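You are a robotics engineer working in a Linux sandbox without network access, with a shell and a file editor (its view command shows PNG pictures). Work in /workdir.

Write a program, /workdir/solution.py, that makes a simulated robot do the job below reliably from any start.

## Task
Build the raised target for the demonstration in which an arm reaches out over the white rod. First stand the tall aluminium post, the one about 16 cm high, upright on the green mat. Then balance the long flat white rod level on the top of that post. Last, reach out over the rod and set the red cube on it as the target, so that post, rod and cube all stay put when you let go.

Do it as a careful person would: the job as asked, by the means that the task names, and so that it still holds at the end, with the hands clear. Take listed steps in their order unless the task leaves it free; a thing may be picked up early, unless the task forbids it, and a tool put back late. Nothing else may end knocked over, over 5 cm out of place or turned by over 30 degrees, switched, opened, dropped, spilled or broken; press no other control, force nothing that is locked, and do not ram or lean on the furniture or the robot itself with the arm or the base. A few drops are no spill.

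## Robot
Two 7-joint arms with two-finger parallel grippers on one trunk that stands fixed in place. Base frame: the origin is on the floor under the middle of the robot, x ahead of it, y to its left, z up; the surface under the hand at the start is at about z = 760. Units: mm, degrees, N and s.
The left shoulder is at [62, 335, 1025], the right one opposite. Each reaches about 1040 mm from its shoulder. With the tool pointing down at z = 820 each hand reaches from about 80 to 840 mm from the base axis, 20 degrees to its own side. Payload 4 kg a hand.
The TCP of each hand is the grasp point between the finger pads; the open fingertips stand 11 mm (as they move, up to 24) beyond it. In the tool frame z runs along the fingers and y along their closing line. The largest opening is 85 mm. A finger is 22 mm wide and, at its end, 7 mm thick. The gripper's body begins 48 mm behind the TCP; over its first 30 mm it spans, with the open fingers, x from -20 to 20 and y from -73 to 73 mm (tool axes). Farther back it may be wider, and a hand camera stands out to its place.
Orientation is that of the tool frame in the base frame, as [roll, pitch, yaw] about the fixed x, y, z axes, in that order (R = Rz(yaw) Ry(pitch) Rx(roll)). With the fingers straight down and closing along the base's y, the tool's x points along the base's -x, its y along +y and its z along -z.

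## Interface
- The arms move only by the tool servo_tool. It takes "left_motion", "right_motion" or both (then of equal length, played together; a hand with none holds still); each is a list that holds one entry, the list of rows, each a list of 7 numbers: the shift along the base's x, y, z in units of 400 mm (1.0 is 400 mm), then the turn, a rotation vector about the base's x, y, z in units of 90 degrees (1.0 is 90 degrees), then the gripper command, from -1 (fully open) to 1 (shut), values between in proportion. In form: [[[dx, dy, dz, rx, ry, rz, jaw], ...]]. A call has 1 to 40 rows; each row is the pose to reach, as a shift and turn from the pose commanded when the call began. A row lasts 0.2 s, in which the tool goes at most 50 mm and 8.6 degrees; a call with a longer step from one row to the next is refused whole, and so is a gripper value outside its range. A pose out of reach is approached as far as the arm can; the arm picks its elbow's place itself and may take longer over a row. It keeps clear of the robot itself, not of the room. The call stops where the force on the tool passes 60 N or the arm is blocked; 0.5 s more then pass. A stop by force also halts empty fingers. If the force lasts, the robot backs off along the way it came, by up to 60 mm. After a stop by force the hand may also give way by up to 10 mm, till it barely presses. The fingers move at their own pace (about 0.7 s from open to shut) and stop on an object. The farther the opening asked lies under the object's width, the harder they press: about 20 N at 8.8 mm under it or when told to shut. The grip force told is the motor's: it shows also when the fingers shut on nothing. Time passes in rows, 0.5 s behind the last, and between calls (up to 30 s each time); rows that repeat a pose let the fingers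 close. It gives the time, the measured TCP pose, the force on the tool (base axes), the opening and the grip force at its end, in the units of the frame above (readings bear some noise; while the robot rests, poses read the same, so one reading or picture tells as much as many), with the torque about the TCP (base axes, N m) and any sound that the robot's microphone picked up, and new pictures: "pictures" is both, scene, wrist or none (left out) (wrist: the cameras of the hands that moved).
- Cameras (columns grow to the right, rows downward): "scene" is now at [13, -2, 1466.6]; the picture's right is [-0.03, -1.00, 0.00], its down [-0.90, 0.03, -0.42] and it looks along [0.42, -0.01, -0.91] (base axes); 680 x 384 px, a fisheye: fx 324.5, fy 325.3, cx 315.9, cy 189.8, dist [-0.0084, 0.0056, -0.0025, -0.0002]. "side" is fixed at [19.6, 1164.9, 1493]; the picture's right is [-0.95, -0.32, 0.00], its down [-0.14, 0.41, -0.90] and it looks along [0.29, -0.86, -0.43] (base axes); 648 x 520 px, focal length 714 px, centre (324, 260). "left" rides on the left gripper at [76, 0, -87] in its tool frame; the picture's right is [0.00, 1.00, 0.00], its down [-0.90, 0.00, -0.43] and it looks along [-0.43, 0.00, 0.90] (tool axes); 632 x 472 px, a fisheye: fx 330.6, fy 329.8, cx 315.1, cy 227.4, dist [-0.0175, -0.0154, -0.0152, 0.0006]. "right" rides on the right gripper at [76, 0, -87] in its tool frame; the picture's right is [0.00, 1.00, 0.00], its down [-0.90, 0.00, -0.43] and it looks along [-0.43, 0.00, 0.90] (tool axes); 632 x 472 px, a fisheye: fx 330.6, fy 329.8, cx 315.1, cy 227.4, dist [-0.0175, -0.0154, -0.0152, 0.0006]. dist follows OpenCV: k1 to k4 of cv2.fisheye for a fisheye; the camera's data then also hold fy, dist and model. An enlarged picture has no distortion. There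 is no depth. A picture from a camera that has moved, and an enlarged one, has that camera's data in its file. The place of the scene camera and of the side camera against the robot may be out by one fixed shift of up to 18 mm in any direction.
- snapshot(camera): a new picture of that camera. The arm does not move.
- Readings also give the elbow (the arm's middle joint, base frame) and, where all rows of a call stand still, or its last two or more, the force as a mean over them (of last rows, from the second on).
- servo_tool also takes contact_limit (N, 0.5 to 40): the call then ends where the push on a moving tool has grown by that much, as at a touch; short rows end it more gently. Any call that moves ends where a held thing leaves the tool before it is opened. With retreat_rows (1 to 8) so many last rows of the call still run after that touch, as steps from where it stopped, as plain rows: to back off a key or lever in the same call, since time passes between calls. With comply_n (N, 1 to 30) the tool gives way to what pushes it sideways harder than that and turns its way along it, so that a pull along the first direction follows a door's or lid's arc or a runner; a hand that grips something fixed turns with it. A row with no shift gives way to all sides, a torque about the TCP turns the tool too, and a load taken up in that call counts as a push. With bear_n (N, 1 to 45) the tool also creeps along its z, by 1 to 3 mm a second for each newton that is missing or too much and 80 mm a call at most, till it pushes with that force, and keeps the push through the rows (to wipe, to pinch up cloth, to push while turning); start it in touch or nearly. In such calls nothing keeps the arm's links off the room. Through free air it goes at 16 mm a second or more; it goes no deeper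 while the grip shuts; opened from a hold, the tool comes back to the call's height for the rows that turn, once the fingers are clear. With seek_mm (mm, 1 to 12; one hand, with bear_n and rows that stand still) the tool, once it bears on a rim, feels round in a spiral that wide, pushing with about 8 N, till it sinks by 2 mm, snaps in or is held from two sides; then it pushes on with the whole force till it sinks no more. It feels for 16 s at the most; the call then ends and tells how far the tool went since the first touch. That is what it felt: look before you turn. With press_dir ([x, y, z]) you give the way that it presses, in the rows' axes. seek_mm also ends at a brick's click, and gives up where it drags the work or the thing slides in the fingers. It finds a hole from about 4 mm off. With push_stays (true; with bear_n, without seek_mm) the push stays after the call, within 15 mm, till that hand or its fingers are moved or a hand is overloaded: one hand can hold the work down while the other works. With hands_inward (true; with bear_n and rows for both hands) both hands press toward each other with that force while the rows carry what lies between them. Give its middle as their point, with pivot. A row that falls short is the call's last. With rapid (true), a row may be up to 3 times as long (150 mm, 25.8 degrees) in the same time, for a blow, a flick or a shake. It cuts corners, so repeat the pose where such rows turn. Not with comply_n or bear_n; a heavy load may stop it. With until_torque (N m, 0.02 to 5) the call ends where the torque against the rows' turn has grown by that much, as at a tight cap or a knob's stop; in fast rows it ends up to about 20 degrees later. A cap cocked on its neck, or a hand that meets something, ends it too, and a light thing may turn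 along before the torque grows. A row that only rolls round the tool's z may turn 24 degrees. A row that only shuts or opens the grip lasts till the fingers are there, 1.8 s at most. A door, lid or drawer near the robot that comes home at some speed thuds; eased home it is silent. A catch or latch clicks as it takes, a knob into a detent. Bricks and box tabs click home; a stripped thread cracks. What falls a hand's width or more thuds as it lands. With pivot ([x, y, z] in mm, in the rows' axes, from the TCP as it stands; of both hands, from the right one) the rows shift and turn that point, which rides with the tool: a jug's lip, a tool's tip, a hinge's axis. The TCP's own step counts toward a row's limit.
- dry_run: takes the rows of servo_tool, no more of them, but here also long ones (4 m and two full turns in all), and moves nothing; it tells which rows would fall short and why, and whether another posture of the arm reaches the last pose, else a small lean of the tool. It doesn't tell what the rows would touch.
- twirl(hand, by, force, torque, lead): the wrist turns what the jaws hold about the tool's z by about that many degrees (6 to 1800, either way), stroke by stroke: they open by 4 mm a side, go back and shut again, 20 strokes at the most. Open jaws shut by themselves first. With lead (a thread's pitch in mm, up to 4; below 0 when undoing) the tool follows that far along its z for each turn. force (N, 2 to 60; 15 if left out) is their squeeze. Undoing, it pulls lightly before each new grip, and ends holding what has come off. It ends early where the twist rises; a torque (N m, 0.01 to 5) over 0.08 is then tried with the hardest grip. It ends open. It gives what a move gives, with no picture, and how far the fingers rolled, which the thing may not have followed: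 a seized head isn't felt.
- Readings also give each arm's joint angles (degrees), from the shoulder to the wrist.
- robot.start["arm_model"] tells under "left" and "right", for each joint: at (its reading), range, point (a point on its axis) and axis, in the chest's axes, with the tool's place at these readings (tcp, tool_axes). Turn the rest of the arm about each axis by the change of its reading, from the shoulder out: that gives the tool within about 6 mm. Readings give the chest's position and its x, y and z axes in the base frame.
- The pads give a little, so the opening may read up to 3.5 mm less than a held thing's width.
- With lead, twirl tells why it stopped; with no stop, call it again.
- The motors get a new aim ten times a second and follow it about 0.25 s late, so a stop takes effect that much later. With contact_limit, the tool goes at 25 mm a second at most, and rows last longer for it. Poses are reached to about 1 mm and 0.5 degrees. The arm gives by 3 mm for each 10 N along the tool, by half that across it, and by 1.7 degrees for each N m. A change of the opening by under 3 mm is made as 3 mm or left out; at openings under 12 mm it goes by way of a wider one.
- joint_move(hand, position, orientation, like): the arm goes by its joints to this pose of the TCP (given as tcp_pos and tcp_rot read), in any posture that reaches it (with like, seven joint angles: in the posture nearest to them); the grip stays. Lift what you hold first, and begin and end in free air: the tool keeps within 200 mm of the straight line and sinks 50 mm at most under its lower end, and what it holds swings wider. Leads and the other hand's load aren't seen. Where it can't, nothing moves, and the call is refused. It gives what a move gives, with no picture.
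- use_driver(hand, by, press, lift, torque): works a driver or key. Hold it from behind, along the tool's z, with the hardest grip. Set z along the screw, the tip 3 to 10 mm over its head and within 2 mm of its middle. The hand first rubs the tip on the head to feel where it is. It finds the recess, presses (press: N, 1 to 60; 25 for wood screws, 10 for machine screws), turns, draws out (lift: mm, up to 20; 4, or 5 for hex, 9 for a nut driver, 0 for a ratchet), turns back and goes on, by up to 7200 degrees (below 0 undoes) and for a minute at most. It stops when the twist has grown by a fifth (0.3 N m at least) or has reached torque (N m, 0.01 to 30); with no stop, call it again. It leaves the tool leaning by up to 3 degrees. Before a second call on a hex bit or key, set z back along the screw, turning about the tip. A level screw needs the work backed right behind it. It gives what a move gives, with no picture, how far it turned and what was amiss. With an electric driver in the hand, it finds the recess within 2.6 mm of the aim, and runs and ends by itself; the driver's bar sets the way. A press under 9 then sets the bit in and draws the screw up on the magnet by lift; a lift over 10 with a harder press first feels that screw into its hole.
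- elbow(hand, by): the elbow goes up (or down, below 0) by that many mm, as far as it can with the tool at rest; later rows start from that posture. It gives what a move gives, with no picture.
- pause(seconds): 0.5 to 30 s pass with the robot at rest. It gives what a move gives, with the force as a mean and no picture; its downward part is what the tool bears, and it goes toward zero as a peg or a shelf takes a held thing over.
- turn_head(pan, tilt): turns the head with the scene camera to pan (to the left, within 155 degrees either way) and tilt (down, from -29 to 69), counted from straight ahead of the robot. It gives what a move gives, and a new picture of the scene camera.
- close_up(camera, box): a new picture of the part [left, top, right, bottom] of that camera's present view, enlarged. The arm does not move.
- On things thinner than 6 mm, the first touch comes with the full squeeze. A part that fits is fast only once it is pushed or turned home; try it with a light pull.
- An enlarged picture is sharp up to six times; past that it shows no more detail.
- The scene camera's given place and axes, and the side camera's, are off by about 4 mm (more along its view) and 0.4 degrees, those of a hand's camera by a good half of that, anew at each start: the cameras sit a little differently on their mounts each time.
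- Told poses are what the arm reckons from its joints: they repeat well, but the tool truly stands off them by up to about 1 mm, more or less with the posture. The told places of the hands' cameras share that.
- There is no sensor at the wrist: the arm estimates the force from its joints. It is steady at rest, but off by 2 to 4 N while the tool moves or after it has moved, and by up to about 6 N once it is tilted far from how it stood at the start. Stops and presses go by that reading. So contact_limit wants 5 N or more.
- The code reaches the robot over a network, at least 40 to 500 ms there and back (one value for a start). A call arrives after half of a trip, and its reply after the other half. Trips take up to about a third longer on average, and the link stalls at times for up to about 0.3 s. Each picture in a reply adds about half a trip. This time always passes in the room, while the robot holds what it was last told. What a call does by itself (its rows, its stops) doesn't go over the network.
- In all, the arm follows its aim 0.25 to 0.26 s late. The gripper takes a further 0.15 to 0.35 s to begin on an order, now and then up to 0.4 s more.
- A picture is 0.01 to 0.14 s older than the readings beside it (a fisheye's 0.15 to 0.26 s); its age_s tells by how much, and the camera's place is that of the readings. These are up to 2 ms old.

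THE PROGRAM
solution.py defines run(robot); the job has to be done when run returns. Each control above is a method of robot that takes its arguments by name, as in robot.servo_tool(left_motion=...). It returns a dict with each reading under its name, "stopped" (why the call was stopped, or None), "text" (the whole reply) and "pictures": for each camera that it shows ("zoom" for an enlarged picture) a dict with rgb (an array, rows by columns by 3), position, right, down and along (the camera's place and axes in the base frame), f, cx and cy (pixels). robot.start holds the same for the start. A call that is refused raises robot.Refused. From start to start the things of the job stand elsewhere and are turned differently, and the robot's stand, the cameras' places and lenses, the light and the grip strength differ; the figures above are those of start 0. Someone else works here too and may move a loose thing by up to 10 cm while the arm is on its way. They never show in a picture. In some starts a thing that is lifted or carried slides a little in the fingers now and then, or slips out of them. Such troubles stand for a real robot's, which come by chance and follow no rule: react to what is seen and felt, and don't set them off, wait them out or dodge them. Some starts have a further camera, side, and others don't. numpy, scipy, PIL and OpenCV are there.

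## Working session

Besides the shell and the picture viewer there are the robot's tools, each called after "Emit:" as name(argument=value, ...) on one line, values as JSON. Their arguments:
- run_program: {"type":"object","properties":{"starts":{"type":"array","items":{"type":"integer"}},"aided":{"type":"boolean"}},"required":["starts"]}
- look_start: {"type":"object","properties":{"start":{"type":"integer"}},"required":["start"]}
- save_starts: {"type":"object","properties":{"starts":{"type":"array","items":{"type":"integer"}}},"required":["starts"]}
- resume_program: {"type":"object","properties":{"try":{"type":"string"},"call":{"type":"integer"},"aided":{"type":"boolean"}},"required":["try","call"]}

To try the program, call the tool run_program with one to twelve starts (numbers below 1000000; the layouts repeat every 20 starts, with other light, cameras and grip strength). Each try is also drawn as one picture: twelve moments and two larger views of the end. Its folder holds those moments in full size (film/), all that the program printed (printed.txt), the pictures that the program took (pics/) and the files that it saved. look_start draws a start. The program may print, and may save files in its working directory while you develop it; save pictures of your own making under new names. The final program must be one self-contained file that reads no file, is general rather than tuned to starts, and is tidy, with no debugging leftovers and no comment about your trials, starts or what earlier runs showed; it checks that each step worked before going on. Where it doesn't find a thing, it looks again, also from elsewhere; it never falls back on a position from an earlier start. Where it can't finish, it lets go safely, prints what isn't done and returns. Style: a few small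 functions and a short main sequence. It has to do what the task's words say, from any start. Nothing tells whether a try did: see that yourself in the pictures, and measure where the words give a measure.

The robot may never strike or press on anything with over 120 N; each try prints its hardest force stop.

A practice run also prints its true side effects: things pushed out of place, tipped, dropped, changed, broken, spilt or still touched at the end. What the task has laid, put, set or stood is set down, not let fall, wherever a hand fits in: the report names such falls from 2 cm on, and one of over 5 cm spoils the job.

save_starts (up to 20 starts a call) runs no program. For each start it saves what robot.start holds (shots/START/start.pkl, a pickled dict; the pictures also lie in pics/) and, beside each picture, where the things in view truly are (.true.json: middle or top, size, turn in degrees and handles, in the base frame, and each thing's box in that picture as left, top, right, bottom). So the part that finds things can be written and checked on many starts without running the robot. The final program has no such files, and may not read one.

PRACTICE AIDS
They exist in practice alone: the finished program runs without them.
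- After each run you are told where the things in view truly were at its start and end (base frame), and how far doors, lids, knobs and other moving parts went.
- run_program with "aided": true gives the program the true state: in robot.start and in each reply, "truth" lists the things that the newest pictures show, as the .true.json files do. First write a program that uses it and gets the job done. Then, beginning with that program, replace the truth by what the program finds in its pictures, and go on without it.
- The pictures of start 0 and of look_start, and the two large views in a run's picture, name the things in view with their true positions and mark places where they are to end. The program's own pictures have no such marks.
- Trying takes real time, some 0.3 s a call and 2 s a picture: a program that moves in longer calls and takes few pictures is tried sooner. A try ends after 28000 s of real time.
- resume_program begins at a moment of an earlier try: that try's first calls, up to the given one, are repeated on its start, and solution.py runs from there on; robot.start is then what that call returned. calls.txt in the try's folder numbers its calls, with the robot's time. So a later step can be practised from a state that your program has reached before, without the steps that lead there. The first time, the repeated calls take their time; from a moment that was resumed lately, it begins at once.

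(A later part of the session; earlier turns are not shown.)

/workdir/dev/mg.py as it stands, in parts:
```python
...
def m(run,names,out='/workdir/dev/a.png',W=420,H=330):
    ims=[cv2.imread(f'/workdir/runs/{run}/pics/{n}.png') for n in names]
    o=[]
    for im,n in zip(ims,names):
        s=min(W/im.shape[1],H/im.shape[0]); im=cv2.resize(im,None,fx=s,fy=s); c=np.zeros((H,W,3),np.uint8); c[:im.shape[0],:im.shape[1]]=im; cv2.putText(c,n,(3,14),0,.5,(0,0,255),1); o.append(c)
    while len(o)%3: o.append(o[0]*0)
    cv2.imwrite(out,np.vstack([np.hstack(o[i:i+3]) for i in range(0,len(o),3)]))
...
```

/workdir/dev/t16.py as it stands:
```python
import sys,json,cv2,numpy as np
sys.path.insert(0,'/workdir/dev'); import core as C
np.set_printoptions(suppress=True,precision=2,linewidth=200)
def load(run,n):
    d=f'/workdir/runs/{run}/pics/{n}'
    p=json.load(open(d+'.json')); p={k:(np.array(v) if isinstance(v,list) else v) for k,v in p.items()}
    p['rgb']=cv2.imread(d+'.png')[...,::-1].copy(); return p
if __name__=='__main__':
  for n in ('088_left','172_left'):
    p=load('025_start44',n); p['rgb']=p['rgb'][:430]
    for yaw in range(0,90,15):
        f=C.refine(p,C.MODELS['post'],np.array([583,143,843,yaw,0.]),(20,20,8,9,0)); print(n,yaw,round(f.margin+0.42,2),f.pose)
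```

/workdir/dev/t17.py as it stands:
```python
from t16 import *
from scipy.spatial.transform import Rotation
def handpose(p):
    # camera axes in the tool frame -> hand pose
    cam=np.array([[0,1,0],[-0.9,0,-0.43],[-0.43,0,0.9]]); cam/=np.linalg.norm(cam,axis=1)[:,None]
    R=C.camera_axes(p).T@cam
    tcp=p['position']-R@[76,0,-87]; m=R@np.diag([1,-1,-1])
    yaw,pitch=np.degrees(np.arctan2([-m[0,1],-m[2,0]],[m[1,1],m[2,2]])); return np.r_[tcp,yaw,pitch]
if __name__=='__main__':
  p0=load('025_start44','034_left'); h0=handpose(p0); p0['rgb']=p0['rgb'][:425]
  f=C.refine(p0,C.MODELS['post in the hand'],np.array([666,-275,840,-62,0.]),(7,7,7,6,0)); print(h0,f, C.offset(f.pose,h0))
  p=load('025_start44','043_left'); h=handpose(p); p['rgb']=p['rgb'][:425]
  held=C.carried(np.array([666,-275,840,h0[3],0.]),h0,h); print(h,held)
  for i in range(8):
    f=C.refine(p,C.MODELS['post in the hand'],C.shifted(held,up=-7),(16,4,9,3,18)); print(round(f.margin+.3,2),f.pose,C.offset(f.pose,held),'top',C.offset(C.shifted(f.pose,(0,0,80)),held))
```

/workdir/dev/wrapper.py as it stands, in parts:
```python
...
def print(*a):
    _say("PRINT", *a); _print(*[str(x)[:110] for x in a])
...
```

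Emit:
run_program(starts=[80,81,82,83,84,85,86,87,88,89])

```text
start 80: the program ran to its end; ended at 296 s after 139 calls; force stops 0; side effects: none; picture: runs/041_start80/film.png
truly, at the start (base frame, mm): aluminium profile post middle [959.0, -274.0, 840.0], turned -131.0 degrees; green grid mat middle [736.0, 60.0, 761.0], turned -90.0 degrees; white rod middle [269.0, 105.0, 764.0], turned -100.0 degrees; aluminium post top top [959.0, -274.0, 920.0], turned -133.0 degrees; red cube middle [643.0, -204.0, 775.0], turned 111.0 degrees; esc key middle [507.0, -399.0, 793.0], slid to -0.0 (shut 0.0, open 3.0); grave key middle [487.0, -409.0, 791.0], slid to -0.0 (shut 0.0, open 3.0); media web key middle [535.0, -390.0, 793.0], slid to -0.0 (shut 0.0, open 1.0); tab key middle [472.0, -422.0, 790.0], slid to -0.0 (shut 0.0, open 3.0); one key middle [496.0, -426.0, 791.0], slid to -0.0 (shut 0.0, open 3.0); caps key middle [456.0, -432.0, 788.0], slid to -0.0 (shut 0.0, open 3.0); media mail key middle [543.0, -407.0, 793.0], slid to -0.0 (shut 0.0, open 1.0); letter q key middle [483.0, -443.0, 790.0], slid to -0.0 (shut 0.0, open 3.0); function one key middle [524.0, -433.0, 793.0], slid to -0.0 (shut 0.0, open 3.0); two key middle [504.0, -443.0, 791.0], slid to -0.0 (shut 0.0, open 3.0); shift key middle [442.0, -445.0, 787.0], slid to -0.0 (shut 0.0, open 3.0)
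truly, at the end (base frame, mm): aluminium profile post middle [586.0, 136.0, 843.0], turned -90.0 degrees; green grid mat middle [736.0, 60.0, 761.0], turned -90.0 degrees; white rod middle [588.0, 133.0, 927.0], turned -105.0 degrees; aluminium post top top [586.0, 136.0, 923.0], turned -92.0 degrees; red cube middle [587.0, 134.0, 940.0], turned 165.0 degrees; space key middle [479.0, -562.0, 785.0], slid to -0.0 (shut 0.0, open 3.0); alt key middle [444.0, -492.0, 785.0], slid to -0.0 (shut 0.0, open 3.0); letter v key middle [481.0, -524.0, 787.0], slid to -0.0 (shut 0.0, open 3.0); letter b key middle [490.0, -541.0, 787.0], slid to -0.0 (shut 0.0, open 3.0); letter c key middle [473.0, -507.0, 787.0], slid to -0.0 (shut 0.0, open 3.0); letter n key middle [498.0, -558.0, 787.0], slid to -0.0 (shut 0.0, open 3.0); letter x key middle [464.0, -490.0, 787.0], slid to -0.0 (shut 0.0, open 3.0); fn key middle [433.0, -471.0, 785.0], slid to -0.0 (shut 0.0, open 3.0); letter m key middle [507.0, -575.0, 787.0], slid to -0.0 (shut 0.0, open 3.0); letter z key middle [455.0, -473.0, 787.0], slid to -0.0 (shut 0.0, open 3.0); letter g key middle [502.0, -524.0, 788.0], slid to -0.0 (shut 0.0, open 3.0)
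truly, parts that move: esc key slides from 0 (shut) to 3 (open) mm: -0 at the start, -0 to -0 on the way, -0 at the end; grave key slides from 0 (shut) to 3 (open) mm: -0 at the start, -0 to -0 on the way, -0 at the end; media web key slides from 0 (shut) to 1 (open) mm: -0 at the start, -0 to -0 on the way, -0 at the end; tab key slides from 0 (shut) to 3 (open) mm: -0 at the start, -0 to -0 on the way, -0 at the end; one key slides from 0 (shut) to 3 (open) mm: -0 at the start, -0 to -0 on the way, -0 at the end; caps key slides from 0 (shut) to 3 (open) mm: -0 at the start, -0 to -0 on the way, -0 at the end; media mail key slides from 0 (shut) to 1 (open) mm: -0 at the start, -0 to -0 on the way, -0 at the end; letter q key slides from 0 (shut) to 3 (open) mm: -0 at the start, -0 to -0 on the way, -0 at the end
Setback: stopped in row 9 (left hand): the held thing left the tool; the commanded pose is now the measured one
Post, rod and cube are in place.

start 81: the program ran to its end; ended at 701 s after 298 calls; force stops 0; side effects: none; picture: runs/041_start81/film.png
truly, at the start (base frame, mm): aluminium profile post middle [800.0, -184.0, 840.0], turned 87.0 degrees; green grid mat middle [736.0, 110.0, 761.0], turned -90.0 degrees; white rod middle [259.0, -6.0, 764.0], turned -79.0 degrees; aluminium post top top [800.0, -184.0, 920.0], turned 85.0 degrees; red cube middle [671.0, -74.0, 775.0], turned 65.0 degrees; esc key middle [507.0, -349.0, 793.0], slid to -0.0 (shut 0.0, open 3.0); grave key middle [487.0, -359.0, 791.0], slid to -0.0 (shut 0.0, open 3.0); media web key middle [535.0, -340.0, 793.0], slid to -0.0 (shut 0.0, open 1.0); tab key middle [472.0, -372.0, 790.0], slid to -0.0 (shut 0.0, open 3.0); caps key middle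 [456.0, -382.0, 788.0], slid to -0.0 (shut 0.0, open 3.0); one key middle [496.0, -376.0, 791.0], slid to -0.0 (shut 0.0, open 3.0); media mail key middle [543.0, -357.0, 793.0], slid to -0.0 (shut 0.0, open 1.0); shift key middle [442.0, -395.0, 787.0], slid to -0.0 (shut 0.0, open 3.0); letter q key middle [483.0, -393.0, 790.0], slid to -0.0 (shut 0.0, open 3.0); ctrl key middle [421.0, -397.0, 785.0], slid to -0.0 (shut 0.0, open 3.0); function one key middle [524.0, -383.0, 793.0], slid to -0.0 (shut 0.0, open 3.0)
truly, at the end (base frame, mm): aluminium profile post middle [571.0, 194.0, 843.0], turned -30.0 degrees; green grid mat middle [736.0, 110.0, 761.0], turned -90.0 degrees; white rod middle [571.0, 193.0, 927.0], turned -105.0 degrees; aluminium post top top [571.0, 194.0, 923.0], turned -32.0 degrees; red cube middle [572.0, 195.0, 940.0], turned -15.0 degrees; space key middle [479.0, -512.0, 785.0], slid to -0.0 (shut 0.0, open 3.0); right alt key middle [514.0, -582.0, 785.0], slid to -0.0 (shut 0.0, open 3.0); letter m key middle [507.0, -525.0, 787.0], slid to -0.0 (shut 0.0, open 3.0); letter n key middle [498.0, -508.0, 787.0], slid to -0.0 (shut 0.0, open 3.0); comma key middle [515.0, -542.0, 787.0], slid to -0.0 (shut 0.0, open 3.0); letter b key middle [490.0, -491.0, 787.0], slid to -0.0 (shut 0.0, open 3.0); dot key middle [524.0, -559.0, 787.0], slid to -0.0 (shut 0.0, open 3.0); letter v key middle [481.0, -474.0, 787.0], slid to -0.0 (shut 0.0, open 3.0); menu key middle [525.0, -603.0, 785.0], slid to -0.0 (shut 0.0, open 3.0); slash key middle [532.0, -576.0, 787.0], slid to -0.0 (shut 0.0, open 3.0); letter j key middle [519.0, -508.0, 788.0], slid to -0.0 (shut 0.0, open 3.0)
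truly, parts that move: esc key slides from 0 (shut) to 3 (open) mm: -0 at the start, -0 to -0 on the way, -0 at the end; grave key slides from 0 (shut) to 3 (open) mm: -0 at the start, -0 to -0 on the way, -0 at the end; media web key slides from 0 (shut) to 1 (open) mm: -0 at the start, -0 to -0 on the way, -0 at the end; tab key slides from 0 (shut) to 3 (open) mm: -0 at the start, -0 to -0 on the way, -0 at the end; caps key slides from 0 (shut) to 3 (open) mm: -0 at the start, -0 to -0 on the way, -0 at the end; one key slides from 0 (shut) to 3 (open) mm: -0 at the start, -0 to -0 on the way, -0 at the end; media mail key slides from 0 (shut) to 1 (open) mm: -0 at the start, -0 to -0 on the way, -0 at the end; shift key slides from 0 (shut) to 3 (open) mm: -0 at the start, -0 to -0 on the way, -0 at the end
Setback: stopped in row 21 (right hand): the held thing left the tool; the commanded pose is now the measured one
Setback: stopped in row 2 (left hand): the force on the tool changed by as much as was asked; the commanded pose now lies on the row's line, as far along as the tool got
Setback: stopped in row 2 (left hand): the force on the tool changed by as much as was asked; the commanded pose now lies on the row's line, as far along as the tool got
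Setback: stopped in row 2 (left hand): the force on the tool changed by as much as was asked; the commanded pose now lies on the row's line, as far along as the tool got
Setback: stopped in row 2 (left hand): the force on the tool changed by as much as was asked; the commanded pose now lies on the row's line, as far along as the tool got
Setback: stopped in row 6 (left hand): the held thing left the tool; the commanded pose is now the measured one
Post, rod and cube are in place.

start 82: the program ran to its end; ended at 244 s after 120 calls; force stops 0; side effects: none; picture: runs/041_start82/film.png
truly, at the start (base frame, mm): aluminium profile post middle [607.0, -179.0, 840.0], turned 157.0 degrees; green grid mat middle [736.0, 160.0, 761.0], turned -90.0 degrees; white rod middle [361.0, 151.0, 764.0], turned 59.0 degrees; aluminium post top top [607.0, -179.0, 920.0], turned 155.0 degrees; red cube middle [666.0, -19.0, 775.0], turned -1.0 degrees; esc key middle [507.0, -299.0, 793.0], slid to -0.0 (shut 0.0, open 3.0); media web key middle [535.0, -290.0, 793.0], slid to -0.0 (shut 0.0, open 1.0); grave key middle [487.0, -309.0, 791.0], slid to -0.0 (shut 0.0, open 3.0); tab key middle [472.0, -322.0, 790.0], slid to -0.0 (shut 0.0, open 3.0); media mail key middle [543.0, -307.0, 793.0], slid to -0.0 (shut 0.0, open 1.0); one key middle [496.0, -326.0, 791.0], slid to -0.0 (shut 0.0, open 3.0); caps key middle [456.0, -332.0, 788.0], slid to -0.0 (shut 0.0, open 3.0); function one key middle [524.0, -333.0, 793.0], slid to -0.0 (shut 0.0, open 3.0); letter q key middle [483.0, -343.0, 790.0], slid to -0.0 (shut 0.0, open 3.0); media find key middle [552.0, -324.0, 793.0], slid to -0.0 (shut 0.0, open 1.0); shift key middle [442.0, -345.0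, 787.0], slid to -0.0 (shut 0.0, open 3.0)
truly, at the end (base frame, mm): aluminium profile post middle [579.0, 228.0, 843.0], turned 165.0 degrees; green grid mat middle [736.0, 160.0, 761.0], turned -90.0 degrees; white rod middle [579.0, 229.0, 927.0], turned 60.0 degrees; aluminium post top top [579.0, 228.0, 923.0], turned 163.0 degrees; red cube middle [579.0, 228.0, 940.0], turned 60.0 degrees; right alt key middle [514.0, -532.0, 785.0], slid to -0.0 (shut 0.0, open 3.0); menu key middle [525.0, -553.0, 785.0], slid to -0.0 (shut 0.0, open 3.0); space key middle [479.0, -462.0, 785.0], slid to -0.0 (shut 0.0, open 3.0); right ctrl key middle [537.0, -577.0, 785.0], slid to -0.0 (shut 0.0, open 3.0); dot key middle [524.0, -509.0, 787.0], slid to -0.0 (shut 0.0, open 3.0); comma key middle [515.0, -492.0, 787.0], slid to -0.0 (shut 0.0, open 3.0); slash key middle [532.0, -526.0, 787.0], slid to -0.0 (shut 0.0, open 3.0); letter m key middle [507.0, -475.0, 787.0], slid to -0.0 (shut 0.0, open 3.0); right shift key middle [548.0, -557.0, 787.0], slid to -0.0 (shut 0.0, open 3.0); letter n key middle [498.0, -458.0, 787.0], slid to -0.0 (shut 0.0, open 3.0); left key middle [550.0, -603.0, 785.0], slid to -0.0 (shut 0.0, open 3.0)
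truly, parts that move: esc key slides from 0 (shut) to 3 (open) mm: -0 at the start, -0 to -0 on the way, -0 at the end; media web key slides from 0 (shut) to 1 (open) mm: -0 at the start, -0 to -0 on the way, -0 at the end; grave key slides from 0 (shut) to 3 (open) mm: -0 at the start, -0 to -0 on the way, -0 at the end; tab key slides from 0 (shut) to 3 (open) mm: -0 at the start, -0 to -0 on the way, -0 at the end; media mail key slides from 0 (shut) to 1 (open) mm: -0 at the start, -0 to -0 on the way, -0 at the end; one key slides from 0 (shut) to 3 (open) mm: -0 at the start, -0 to -0 on the way, -0 at the end; caps key slides from 0 (shut) to 3 (open) mm: -0 at the start, -0 to -0 on the way, -0 at the end; function one key slides from 0 (shut) to 3 (open) mm: -0 at the start, -0 to -0 on the way, -0 at the end
Post, rod and cube are in place.

start 83: the program ran to its end; ended at 243 s after 108 calls; force stops 0; side effects: none; picture: runs/041_start83/film.png
truly, at the start (base frame, mm): aluminium profile post middle [1000.0, -65.0, 840.0], turned -87.0 degrees; green grid mat middle [736.0, 160.0, 761.0], turned -90.0 degrees; white rod middle [311.0, 196.0, 764.0], turned -81.0 degrees; aluminium post top top [1000.0, -65.0, 920.0], turned -89.0 degrees; red cube middle [691.0, -180.0, 775.0], turned 126.0 degrees; esc key middle [507.0, -299.0, 793.0], slid to -0.0 (shut 0.0, open 3.0); grave key middle [487.0, -309.0, 791.0], slid to -0.0 (shut 0.0, open 3.0); media web key middle [535.0, -290.0, 793.0], slid to -0.0 (shut 0.0, open 1.0); tab key middle [472.0, -322.0, 790.0], slid to -0.0 (shut 0.0, open 3.0); one key middle [496.0, -326.0, 791.0], slid to -0.0 (shut 0.0, open 3.0); caps key middle [456.0, -332.0, 788.0], slid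 to -0.0 (shut 0.0, open 3.0); media mail key middle [543.0, -307.0, 793.0], slid to -0.0 (shut 0.0, open 1.0); letter q key middle [483.0, -343.0, 790.0], slid to -0.0 (shut 0.0, open 3.0); shift key middle [442.0, -345.0, 787.0], slid to -0.0 (shut 0.0, open 3.0); function one key middle [524.0, -333.0, 793.0], slid to -0.0 (shut 0.0, open 3.0); two key middle [504.0, -343.0, 791.0], slid to -0.0 (shut 0.0, open 3.0)
truly, at the end (base frame, mm): aluminium profile post middle [580.0, 244.0, 843.0], turned -59.0 degrees; green grid mat middle [736.0, 160.0, 761.0], turned -90.0 degrees; white rod middle [580.0, 246.0, 927.0], turned -89.0 degrees; aluminium post top top [580.0, 244.0, 923.0], turned -61.0 degrees; red cube middle [580.0, 243.0, 940.0], turned 90.0 degrees; right alt key middle [514.0, -532.0, 785.0], slid to -0.0 (shut 0.0, open 3.0); menu key middle [525.0, -553.0, 785.0], slid to -0.0 (shut 0.0, open 3.0); space key middle [479.0, -462.0, 785.0], slid to -0.0 (shut 0.0, open 3.0); right ctrl key middle [537.0, -577.0, 785.0], slid to -0.0 (shut 0.0, open 3.0); dot key middle [524.0, -509.0, 787.0], slid to -0.0 (shut 0.0, open 3.0); comma key middle [515.0, -492.0, 787.0], slid to -0.0 (shut 0.0, open 3.0); slash key middle [532.0, -526.0, 787.0], slid to -0.0 (shut 0.0, open 3.0); letter m key middle [507.0, -475.0, 787.0], slid to -0.0 (shut 0.0, open 3.0); right shift key middle [548.0, -557.0, 787.0], slid to -0.0 (shut 0.0, open 3.0); letter n key middle [498.0, -458.0, 787.0], slid to -0.0 (shut 0.0, open 3.0); left key middle [550.0, -603.0, 785.0], slid to -0.0 (shut 0.0, open 3.0)
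truly, parts that move: esc key slides from 0 (shut) to 3 (open) mm: -0 at the start, -0 to -0 on the way, -0 at the end; grave key slides from 0 (shut) to 3 (open) mm: -0 at the start, -0 to -0 on the way, -0 at the end; media web key slides from 0 (shut) to 1 (open) mm: -0 at the start, -0 to -0 on the way, -0 at the end; tab key slides from 0 (shut) to 3 (open) mm: -0 at the start, -0 to -0 on the way, -0 at the end; one key slides from 0 (shut) to 3 (open) mm: -0 at the start, -0 to -0 on the way, -0 at the end; caps key slides from 0 (shut) to 3 (open) mm: -0 at the start, -0 to -0 on the way, -0 at the end; media mail key slides from 0 (shut) to 1 (open) mm: -0 at the start, -0 to -0 on the way, -0 at the end; letter q key slides from 0 (shut) to 3 (open) mm: -0 at the start, -0 to -0 on the way, -0 at the end
Post, rod and cube are in place.

start 84: the program ran to its end; ended at 281 s after 150 calls; force stops 0; side effects: none; picture: runs/041_start84/film.png
truly, at the start (base frame, mm): aluminium profile post middle [666.0, -275.0, 840.0], turned -62.0 degrees; green grid mat middle [736.0, 60.0, 761.0], turned -90.0 degrees; white rod middle [439.0, -152.0, 764.0], turned -3.0 degrees; aluminium post top top [666.0, -275.0, 920.0], turned -64.0 degrees; red cube middle [579.0, -240.0, 775.0], turned -87.0 degrees; grave key middle [487.0, -409.0, 791.0], slid to -0.0 (shut 0.0, open 3.0); esc key middle [507.0, -399.0, 793.0], slid to -0.0 (shut 0.0, open 3.0); tab key middle [472.0, -422.0, 790.0], slid to -0.0 (shut 0.0, open 3.0); caps key middle [456.0, -432.0, 788.0], slid to -0.0 (shut 0.0, open 3.0); media web key middle [535.0, -390.0, 793.0], slid to -0.0 (shut 0.0, open 1.0); one key middle [496.0, -426.0, 791.0], slid to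 -0.0 (shut 0.0, open 3.0); ctrl key middle [421.0, -447.0, 785.0], slid to -0.0 (shut 0.0, open 3.0); shift key middle [442.0, -445.0, 787.0], slid to -0.0 (shut 0.0, open 3.0); letter q key middle [483.0, -443.0, 790.0], slid to -0.0 (shut 0.0, open 3.0); media mail key middle [543.0, -407.0, 793.0], slid to -0.0 (shut 0.0, open 1.0); letter a key middle [468.0, -456.0, 788.0], slid to -0.0 (shut 0.0, open 3.0)
truly, at the end (base frame, mm): aluminium profile post middle [576.0, 125.0, 843.0], turned -31.0 degrees; green grid mat middle [736.0, 60.0, 761.0], turned -90.0 degrees; white rod middle [578.0, 124.0, 927.0], turned -90.0 degrees; aluminium post top top [576.0, 125.0, 923.0], turned -33.0 degrees; red cube middle [577.0, 126.0, 940.0], turned 0.0 degrees; space key middle [479.0, -562.0, 785.0], slid to -0.0 (shut 0.0, open 3.0); alt key middle [444.0, -492.0, 785.0], slid to -0.0 (shut 0.0, open 3.0); letter v key middle [481.0, -524.0, 787.0], slid to -0.0 (shut 0.0, open 3.0); letter b key middle [490.0, -541.0, 787.0], slid to -0.0 (shut 0.0, open 3.0); letter c key middle [473.0, -507.0, 787.0], slid to -0.0 (shut 0.0, open 3.0); letter n key middle [498.0, -558.0, 787.0], slid to -0.0 (shut 0.0, open 3.0); letter x key middle [464.0, -490.0, 787.0], slid to -0.0 (shut 0.0, open 3.0); fn key middle [433.0, -471.0, 785.0], slid to -0.0 (shut 0.0, open 3.0); letter m key middle [507.0, -575.0, 787.0], slid to -0.0 (shut 0.0, open 3.0); letter z key middle [455.0, -473.0, 787.0], slid to -0.0 (shut 0.0, open 3.0); letter g key middle [502.0, -524.0, 788.0], slid to -0.0 (shut 0.0, open 3.0)
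truly, parts that move: grave key slides from 0 (shut) to 3 (open) mm: -0 at the start, -0 to -0 on the way, -0 at the end; esc key slides from 0 (shut) to 3 (open) mm: -0 at the start, -0 to -0 on the way, -0 at the end; tab key slides from 0 (shut) to 3 (open) mm: -0 at the start, -0 to -0 on the way, -0 at the end; caps key slides from 0 (shut) to 3 (open) mm: -0 at the start, -0 to -0 on the way, -0 at the end; media web key slides from 0 (shut) to 1 (open) mm: -0 at the start, -0 to -0 on the way, -0 at the end; one key slides from 0 (shut) to 3 (open) mm: -0 at the start, -0 to -0 on the way, -0 at the end; ctrl key slides from 0 (shut) to 3 (open) mm: -0 at the start, -0 to -0 on the way, -0 at the end; shift key slides from 0 (shut) to 3 (open) mm: -0 at the start, -0 to -0 on the way, -0 at the end
Setback: stopped in row 8 (left hand): the held thing left the tool; the commanded pose is now the measured one
Post, rod and cube are in place.

start 85: the program ran to its end; ended at 244 s after 120 calls; force stops 0; side effects: none; picture: runs/041_start85/film.png
truly, at the start (base frame, mm): aluminium profile post middle [823.0, -190.0, 840.0], turned 75.0 degrees; green grid mat middle [736.0, 110.0, 761.0], turned -90.0 degrees; white rod middle [297.0, 193.0, 764.0], turned -98.0 degrees; aluminium post top top [823.0, -190.0, 920.0], turned 73.0 degrees; red cube middle [597.0, -173.0, 775.0], turned 114.0 degrees; esc key middle [507.0, -349.0, 793.0], slid to -0.0 (shut 0.0, open 3.0); grave key middle [487.0, -359.0, 791.0], slid to -0.0 (shut 0.0, open 3.0); media web key middle [535.0, -340.0, 793.0], slid to -0.0 (shut 0.0, open 1.0); tab key middle [472.0, -372.0, 790.0], slid to -0.0 (shut 0.0, open 3.0); caps key middle [456.0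, -382.0, 788.0], slid to -0.0 (shut 0.0, open 3.0); one key middle [496.0, -376.0, 791.0], slid to -0.0 (shut 0.0, open 3.0); media mail key middle [544.0, -357.0, 793.0], slid to -0.0 (shut 0.0, open 1.0); shift key middle [442.0, -395.0, 787.0], slid to -0.0 (shut 0.0, open 3.0); ctrl key middle [422.0, -397.0, 785.0], slid to -0.0 (shut 0.0, open 3.0); letter q key middle [483.0, -393.0, 790.0], slid to -0.0 (shut 0.0, open 3.0); function one key middle [524.0, -383.0, 793.0], slid to -0.0 (shut 0.0, open 3.0)
truly, at the end (base frame, mm): aluminium profile post middle [578.0, 188.0, 843.0], turned 120.0 degrees; green grid mat middle [736.0, 110.0, 761.0], turned -90.0 degrees; white rod middle [575.0, 188.0, 927.0], turned -90.0 degrees; aluminium post top top [578.0, 188.0, 923.0], turned 118.0 degrees; red cube middle [575.0, 185.0, 940.0], turned 90.0 degrees; space key middle [479.0, -512.0, 785.0], slid to -0.0 (shut 0.0, open 3.0); right alt key middle [514.0, -582.0, 785.0], slid to -0.0 (shut 0.0, open 3.0); letter m key middle [507.0, -525.0, 787.0], slid to -0.0 (shut 0.0, open 3.0); letter n key middle [498.0, -508.0, 787.0], slid to -0.0 (shut 0.0, open 3.0); comma key middle [515.0, -542.0, 787.0], slid to -0.0 (shut 0.0, open 3.0); letter b key middle [490.0, -491.0, 787.0], slid to -0.0 (shut 0.0, open 3.0); dot key middle [524.0, -559.0, 787.0], slid to -0.0 (shut 0.0, open 3.0); letter v key middle [481.0, -474.0, 787.0], slid to -0.0 (shut 0.0, open 3.0); menu key middle [525.0, -603.0, 785.0], slid to -0.0 (shut 0.0, open 3.0); slash key middle [532.0, -575.0, 787.0], slid to -0.0 (shut 0.0, open 3.0); letter j key middle [519.0, -508.0, 788.0], slid to -0.0 (shut 0.0, open 3.0)
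truly, parts that move: esc key slides from 0 (shut) to 3 (open) mm: -0 at the start, -0 to -0 on the way, -0 at the end; grave key slides from 0 (shut) to 3 (open) mm: -0 at the start, -0 to -0 on the way, -0 at the end; media web key slides from 0 (shut) to 1 (open) mm: -0 at the start, -0 to -0 on the way, -0 at the end; tab key slides from 0 (shut) to 3 (open) mm: -0 at the start, -0 to -0 on the way, -0 at the end; caps key slides from 0 (shut) to 3 (open) mm: -0 at the start, -0 to -0 on the way, -0 at the end; one key slides from 0 (shut) to 3 (open) mm: -0 at the start, -0 to -0 on the way, -0 at the end; media mail key slides from 0 (shut) to 1 (open) mm: -0 at the start, -0 to -0 on the way, -0 at the end; shift key slides from 0 (shut) to 3 (open) mm: -0 at the start, -0 to -0 on the way, -0 at the end
Post, rod and cube are in place.

start 86: the program ran to its end; ended at 999 s after 579 calls; force stops 0; side effects: none; picture: runs/041_start86/film.png
truly, at the start (base frame, mm): aluminium profile post middle [947.0, -118.0, 840.0], turned 83.0 degrees; green grid mat middle [736.0, 110.0, 761.0], turned -90.0 degrees; white rod middle [473.0, -104.0, 764.0], turned -178.0 degrees; aluminium post top top [947.0, -118.0, 920.0], turned 81.0 degrees; red cube middle [489.0, -201.0, 775.0], turned 44.0 degrees; grave key middle [487.0, -359.0, 791.0], slid to -0.0 (shut 0.0, open 3.0); esc key middle [507.0, -349.0, 793.0], slid to -0.0 (shut 0.0, open 3.0); tab key middle [472.0, -372.0, 790.0], slid to -0.0 (shut 0.0, open 3.0); caps key middle [456.0, -382.0, 788.0], slid to -0.0 (shut 0.0, open 3.0); ctrl key middle [421.0, -397.0, 785.0], slid to -0.0 (shut 0.0, open 3.0); shift key middle [442.0, -395.0, 787.0], slid to -0.0 (shut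 0.0, open 3.0); one key middle [496.0, -376.0, 791.0], slid to -0.0 (shut 0.0, open 3.0); media web key middle [535.0, -340.0, 793.0], slid to -0.0 (shut 0.0, open 1.0); letter q key middle [483.0, -393.0, 790.0], slid to -0.0 (shut 0.0, open 3.0); letter a key middle [468.0, -406.0, 788.0], slid to -0.0 (shut 0.0, open 3.0); two key middle [504.0, -393.0, 791.0], slid to -0.0 (shut 0.0, open 3.0)
truly, at the end (base frame, mm): aluminium profile post middle [579.0, 215.0, 843.0], turned 120.0 degrees; green grid mat middle [736.0, 110.0, 761.0], turned -90.0 degrees; white rod middle [465.0, -104.0, 764.0], turned -177.0 degrees; aluminium post top top [579.0, 215.0, 923.0], turned 118.0 degrees; red cube middle [489.0, -201.0, 775.0], turned 44.0 degrees; space key middle [479.0, -512.0, 785.0], slid to -0.0 (shut 0.0, open 3.0); right alt key middle [514.0, -582.0, 785.0], slid to -0.0 (shut 0.0, open 3.0); letter m key middle [507.0, -525.0, 787.0], slid to -0.0 (shut 0.0, open 3.0); letter n key middle [498.0, -508.0, 787.0], slid to -0.0 (shut 0.0, open 3.0); comma key middle [515.0, -542.0, 787.0], slid to -0.0 (shut 0.0, open 3.0); letter b key middle [490.0, -491.0, 787.0], slid to -0.0 (shut 0.0, open 3.0); dot key middle [524.0, -559.0, 787.0], slid to -0.0 (shut 0.0, open 3.0); letter v key middle [481.0, -474.0, 787.0], slid to -0.0 (shut 0.0, open 3.0); menu key middle [525.0, -603.0, 785.0], slid to -0.0 (shut 0.0, open 3.0); slash key middle [532.0, -576.0, 787.0], slid to -0.0 (shut 0.0, open 3.0); letter j key middle [519.0, -508.0, 788.0], slid to -0.0 (shut 0.0, open 3.0)
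truly, parts that move: grave key slides from 0 (shut) to 3 (open) mm: -0 at the start, -0 to -0 on the way, -0 at the end; esc key slides from 0 (shut) to 3 (open) mm: -0 at the start, -0 to -0 on the way, -0 at the end; tab key slides from 0 (shut) to 3 (open) mm: -0 at the start, -0 to -0 on the way, -0 at the end; caps key slides from 0 (shut) to 3 (open) mm: -0 at the start, -0 to -0 on the way, -0 at the end; ctrl key slides from 0 (shut) to 3 (open) mm: -0 at the start, -0 to -0 on the way, -0 at the end; shift key slides from 0 (shut) to 3 (open) mm: -0 at the start, -0 to -0 on the way, -0 at the end; one key slides from 0 (shut) to 3 (open) mm: -0 at the start, -0 to -0 on the way, -0 at the end; media web key slides from 0 (shut) to 1 (open) mm: -0 at the start, -0 to -0 on the way, -0 at the end
Setback: stopped in row 10 (left hand): the held thing left the tool; the commanded pose is now the measured one
Setback: the ends of the rod are unclear
Setback: the ends of the rod are unclear
Setback: the ends of the rod are unclear
Setback: the ends of the rod are unclear
Setback: the ends of the rod are unclear
Setback: the ends of the rod are unclear
Setback: the ends of the rod are unclear
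Setback: the ends of the rod are unclear
Setback: the ends of the rod are unclear
Setback: the ends of the rod are unclear
Setback: the ends of the rod are unclear
Setback: the ends of the rod are unclear
Setback: the ends of the rod are unclear
Setback: the ends of the rod are unclear
Setback: the ends of the rod are unclear
Setback: the ends of the rod are unclear
Setback: the ends of the rod are unclear
Setback: the ends of the rod are unclear
Setback: the ends of the rod are unclear
Setback: the ends of the rod are unclear
Setback: the ends of the rod are unclear
Setback: the ends of the rod are unclear
Not in place: rod, cube

start 87: the program ran to its end; ended at 295 s after 123 calls; force stops 0; side effects: none; picture: runs/041_start87/film.png
truly, at the start (base frame, mm): aluminium profile post middle [815.0, -242.0, 840.0], turned 133.0 degrees; green grid mat middle [843.0, 66.0, 761.0], turned 94.0 degrees; white rod middle [430.0, 90.0, 764.0], turned -81.0 degrees; aluminium post top top [815.0, -242.0, 920.0], turned 131.0 degrees; red cube middle [491.0, -245.0, 775.0], turned -24.0 degrees; grave key middle [487.0, -359.0, 791.0], slid to -0.0 (shut 0.0, open 3.0); esc key middle [507.0, -349.0, 793.0], slid to -0.0 (shut 0.0, open 3.0); tab key middle [472.0, -372.0, 790.0], slid to -0.0 (shut 0.0, open 3.0); caps key middle [456.0, -382.0, 788.0], slid to -0.0 (shut 0.0, open 3.0); one key middle [496.0, -376.0, 791.0], slid to -0.0 (shut 0.0, open 3.0); shift key middle [442.0, -395.0, 787.0], slid to -0.0 (shut 0.0, open 3.0); ctrl key middle [421.0, -397.0, 785.0], slid to -0.0 (shut 0.0, open 3.0); media web key middle [535.0, -340.0, 793.0], slid to -0.0 (shut 0.0, open 1.0); letter q key middle [483.0, -393.0, 790.0], slid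 to -0.0 (shut 0.0, open 3.0); letter a key middle [468.0, -406.0, 788.0], slid to -0.0 (shut 0.0, open 3.0); media mail key middle [543.0, -357.0, 793.0], slid to -0.0 (shut 0.0, open 1.0)
truly, at the end (base frame, mm): aluminium profile post middle [692.0, 129.0, 843.0], turned 150.0 degrees; green grid mat middle [843.0, 66.0, 761.0], turned 94.0 degrees; white rod middle [693.0, 129.0, 927.0], turned -90.0 degrees; aluminium post top top [692.0, 129.0, 923.0], turned 148.0 degrees; red cube middle [693.0, 130.0, 940.0], turned -90.0 degrees; space key middle [479.0, -512.0, 785.0], slid to -0.0 (shut 0.0, open 3.0); right alt key middle [514.0, -582.0, 785.0], slid to -0.0 (shut 0.0, open 3.0); letter m key middle [507.0, -525.0, 787.0], slid to -0.0 (shut 0.0, open 3.0); letter n key middle [498.0, -508.0, 787.0], slid to -0.0 (shut 0.0, open 3.0); comma key middle [515.0, -542.0, 787.0], slid to -0.0 (shut 0.0, open 3.0); letter b key middle [490.0, -491.0, 787.0], slid to -0.0 (shut 0.0, open 3.0); dot key middle [524.0, -559.0, 787.0], slid to -0.0 (shut 0.0, open 3.0); letter v key middle [481.0, -474.0, 787.0], slid to -0.0 (shut 0.0, open 3.0); menu key middle [525.0, -603.0, 785.0], slid to -0.0 (shut 0.0, open 3.0); slash key middle [532.0, -576.0, 787.0], slid to -0.0 (shut 0.0, open 3.0); letter j key middle [519.0, -508.0, 788.0], slid to -0.0 (shut 0.0, open 3.0)
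truly, parts that move: grave key slides from 0 (shut) to 3 (open) mm: -0 at the start, -0 to -0 on the way, -0 at the end; esc key slides from 0 (shut) to 3 (open) mm: -0 at the start, -0 to -0 on the way, -0 at the end; tab key slides from 0 (shut) to 3 (open) mm: -0 at the start, -0 to -0 on the way, -0 at the end; caps key slides from 0 (shut) to 3 (open) mm: -0 at the start, -0 to -0 on the way, -0 at the end; one key slides from 0 (shut) to 3 (open) mm: -0 at the start, -0 to -0 on the way, -0 at the end; shift key slides from 0 (shut) to 3 (open) mm: -0 at the start, -0 to -0 on the way, -0 at the end; ctrl key slides from 0 (shut) to 3 (open) mm: -0 at the start, -0 to -0 on the way, -0 at the end; media web key slides from 0 (shut) to 1 (open) mm: -0 at the start, -0 to -0 on the way, -0 at the end
Post, rod and cube are in place.

start 88: the program ran to its end; ended at 246 s after 126 calls; force stops 0; side effects: none; picture: runs/041_start88/film.png
truly, at the start (base frame, mm): aluminium profile post middle [962.0, -81.0, 840.0], turned -48.0 degrees; green grid mat middle [736.0, 110.0, 761.0], turned -90.0 degrees; white rod middle [426.0, 86.0, 764.0], turned -86.0 degrees; aluminium post top top [962.0, -81.0, 920.0], turned -50.0 degrees; red cube middle [678.0, -90.0, 775.0], turned -25.0 degrees; paper letter x middle [598.0, 337.0, 762.0], turned -90.0 degrees; esc key middle [507.0, -349.0, 793.0], slid to -0.0 (shut 0.0, open 3.0); grave key middle [487.0, -359.0, 791.0], slid to -0.0 (shut 0.0, open 3.0); tab key middle [472.0, -372.0, 790.0], slid to -0.0 (shut 0.0, open 3.0); media web key middle [535.0, -340.0, 793.0], slid to -0.0 (shut 0.0, open 1.0); caps key middle [456.0, -382.0, 788.0], slid to -0.0 (shut 0.0, open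 3.0); one key middle [496.0, -376.0, 791.0], slid to -0.0 (shut 0.0, open 3.0); shift key middle [442.0, -395.0, 787.0], slid to -0.0 (shut 0.0, open 3.0); ctrl key middle [421.0, -397.0, 785.0], slid to -0.0 (shut 0.0, open 3.0); media mail key middle [543.0, -357.0, 793.0], slid to -0.0 (shut 0.0, open 1.0); grey ball stand middle [699.0, 117.0, 794.0], turned -90.0 degrees
truly, at the end (base frame, mm): aluminium profile post middle [573.0, 180.0, 843.0], turned -60.0 degrees; green grid mat middle [736.0, 110.0, 761.0], turned -90.0 degrees; white rod middle [573.0, 181.0, 927.0], turned -105.0 degrees; aluminium post top top [573.0, 180.0, 923.0], turned -62.0 degrees; red cube middle [575.0, 180.0, 940.0], turned -105.0 degrees; space key middle [479.0, -512.0, 785.0], slid to -0.0 (shut 0.0, open 3.0); right alt key middle [514.0, -582.0, 785.0], slid to -0.0 (shut 0.0, open 3.0); letter m key middle [507.0, -525.0, 787.0], slid to -0.0 (shut 0.0, open 3.0); letter n key middle [498.0, -508.0, 787.0], slid to -0.0 (shut 0.0, open 3.0); comma key middle [515.0, -542.0, 787.0], slid to -0.0 (shut 0.0, open 3.0); letter b key middle [490.0, -491.0, 787.0], slid to -0.0 (shut 0.0, open 3.0); dot key middle [524.0, -559.0, 787.0], slid to -0.0 (shut 0.0, open 3.0); letter v key middle [481.0, -474.0, 787.0], slid to -0.0 (shut 0.0, open 3.0); menu key middle [525.0, -603.0, 785.0], slid to -0.0 (shut 0.0, open 3.0); slash key middle [532.0, -576.0, 787.0], slid to -0.0 (shut 0.0, open 3.0); letter j key middle [519.0, -508.0, 788.0], slid to -0.0 (shut 0.0, open 3.0)
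truly, parts that move: esc key slides from 0 (shut) to 3 (open) mm: -0 at the start, -0 to -0 on the way, -0 at the end; grave key slides from 0 (shut) to 3 (open) mm: -0 at the start, -0 to -0 on the way, -0 at the end; tab key slides from 0 (shut) to 3 (open) mm: -0 at the start, -0 to -0 on the way, -0 at the end; media web key slides from 0 (shut) to 1 (open) mm: -0 at the start, -0 to -0 on the way, -0 at the end; caps key slides from 0 (shut) to 3 (open) mm: -0 at the start, -0 to -0 on the way, -0 at the end; one key slides from 0 (shut) to 3 (open) mm: -0 at the start, -0 to -0 on the way, -0 at the end; shift key slides from 0 (shut) to 3 (open) mm: -0 at the start, -0 to -0 on the way, -0 at the end; ctrl key slides from 0 (shut) to 3 (open) mm: -0 at the start, -0 to -0 on the way, -0 at the end
Post, rod and cube are in place.

start 89: the program ran to its end; ended at 241 s after 107 calls; force stops 0; side effects: none; picture: runs/041_start89/film.png
truly, at the start (base frame, mm): aluminium profile post middle [711.0, -72.0, 840.0], turned 23.0 degrees; green grid mat middle [736.0, 160.0, 761.0], turned -90.0 degrees; white rod middle [406.0, 142.0, 764.0], turned 81.0 degrees; aluminium post top top [711.0, -72.0, 920.0], turned 21.0 degrees; red cube middle [588.0, -137.0, 775.0], turned 23.0 degrees; esc key middle [507.0, -299.0, 793.0], slid to -0.0 (shut 0.0, open 3.0); media web key middle [535.0, -290.0, 793.0], slid to -0.0 (shut 0.0, open 1.0); grave key middle [487.0, -309.0, 791.0], slid to -0.0 (shut 0.0, open 3.0); tab key middle [472.0, -322.0, 790.0], slid to -0.0 (shut 0.0, open 3.0); media mail key middle [543.0, -307.0, 793.0], slid to -0.0 (shut 0.0, open 1.0); one key middle [496.0, -326.0, 791.0], slid to -0.0 (shut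 0.0, open 3.0); caps key middle [456.0, -332.0, 788.0], slid to -0.0 (shut 0.0, open 3.0); function one key middle [524.0, -333.0, 793.0], slid to -0.0 (shut 0.0, open 3.0); letter q key middle [483.0, -343.0, 790.0], slid to -0.0 (shut 0.0, open 3.0); shift key middle [442.0, -345.0, 787.0], slid to -0.0 (shut 0.0, open 3.0); media find key middle [552.0, -324.0, 793.0], slid to -0.0 (shut 0.0, open 1.0)
truly, at the end (base frame, mm): aluminium profile post middle [577.0, 245.0, 843.0], turned 45.0 degrees; green grid mat middle [736.0, 160.0, 761.0], turned -90.0 degrees; white rod middle [579.0, 244.0, 927.0], turned 90.0 degrees; aluminium post top top [577.0, 245.0, 923.0], turned 43.0 degrees; red cube middle [579.0, 245.0, 940.0], turned 0.0 degrees; right alt key middle [514.0, -532.0, 785.0], slid to -0.0 (shut 0.0, open 3.0); menu key middle [525.0, -553.0, 785.0], slid to -0.0 (shut 0.0, open 3.0); space key middle [479.0, -462.0, 785.0], slid to -0.0 (shut 0.0, open 3.0); right ctrl key middle [537.0, -577.0, 785.0], slid to -0.0 (shut 0.0, open 3.0); dot key middle [524.0, -509.0, 787.0], slid to -0.0 (shut 0.0, open 3.0); comma key middle [515.0, -492.0, 787.0], slid to -0.0 (shut 0.0, open 3.0); slash key middle [532.0, -526.0, 787.0], slid to -0.0 (shut 0.0, open 3.0); letter m key middle [507.0, -475.0, 787.0], slid to -0.0 (shut 0.0, open 3.0); letter n key middle [498.0, -458.0, 787.0], slid to -0.0 (shut 0.0, open 3.0); right shift key middle [548.0, -557.0, 787.0], slid to -0.0 (shut 0.0, open 3.0); left key middle [550.0, -603.0, 785.0], slid to -0.0 (shut 0.0, open 3.0)
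truly, parts that move: esc key slides from 0 (shut) to 3 (open) mm: -0 at the start, -0 to -0 on the way, -0 at the end; media web key slides from 0 (shut) to 1 (open) mm: -0 at the start, -0 to -0 on the way, -0 at the end; grave key slides from 0 (shut) to 3 (open) mm: -0 at the start, -0 to -0 on the way, -0 at the end; tab key slides from 0 (shut) to 3 (open) mm: -0 at the start, -0 to -0 on the way, -0 at the end; media mail key slides from 0 (shut) to 1 (open) mm: -0 at the start, -0 to -0 on the way, -0 at the end; one key slides from 0 (shut) to 3 (open) mm: -0 at the start, -0 to -0 on the way, -0 at the end; caps key slides from 0 (shut) to 3 (open) mm: -0 at the start, -0 to -0 on the way, -0 at the end; function one key slides from 0 (shut) to 3 (open) mm: -0 at the start, -0 to -0 on the way, -0 at the end
Post, rod and cube are in place.
```

```bash
cd /workdir/dev; python - <<'E'
import os,mg
run='041_start86'
al=sorted(f[:-4] for f in os.listdir(f'/workdir/runs/{run}/pics') if f.endswith('.png'))
fs=[f for f in al if f.endswith(('left','right'))][2:]
from t17 import *
for n in fs[:16]: print(n,handpose(load(run,n)).round(1))
ks=[al.index(f) for f in fs if abs(handpose(load(run,f))[2]-1049)<6]
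sel=[]
for k in (ks[0],ks[2],ks[-1]): 
    z=[]
    for f in al[k+1:]:
        if not f.endswith('zoom'): break
        z.append(f)
    sel+=[al[k]]+z[-2:]
mg.m(run,sel)
E
```

```text
028_right [843.8 -89.  962.9  -7.1 -85.2]
034_right [ 861.  -109.9 1011.6   -7.6  -55.1]
038_right [ 901.5 -115.2  925.3   -7.1  -54.9]
040_right [ 947.9 -120.5  894.    -7.6  -54.8]
049_right [582.5 209.7 977.4  29.8 -55. ]
073_left [ 476.3  -88.1 1049.3    2.6  -18.9]
077_left [ 474.  -103.  1050.8    3.5  -19.2]
083_left [ 462.3 -104.8  839.2    3.4  -12.4]
085_left [ 473.8 -102.6  796.2    2.4  -12. ]
112_left [ 468.2  -87.  1049.     2.7  -19.1]
117_left [ 468.9 -102.3 1049.3    3.7  -19.5]
137_left [ 468.2  -88.  1049.3    2.5  -19. ]
141_left [ 468.9 -102.8 1049.3    3.5  -19. ]
163_left [ 468.5  -86.9 1048.9    2.9  -18.9]
167_left [ 467.8 -102.1 1049.4    3.5  -19.4]
187_left [ 468.7  -87.9 1049.1    2.9  -19.3]
```

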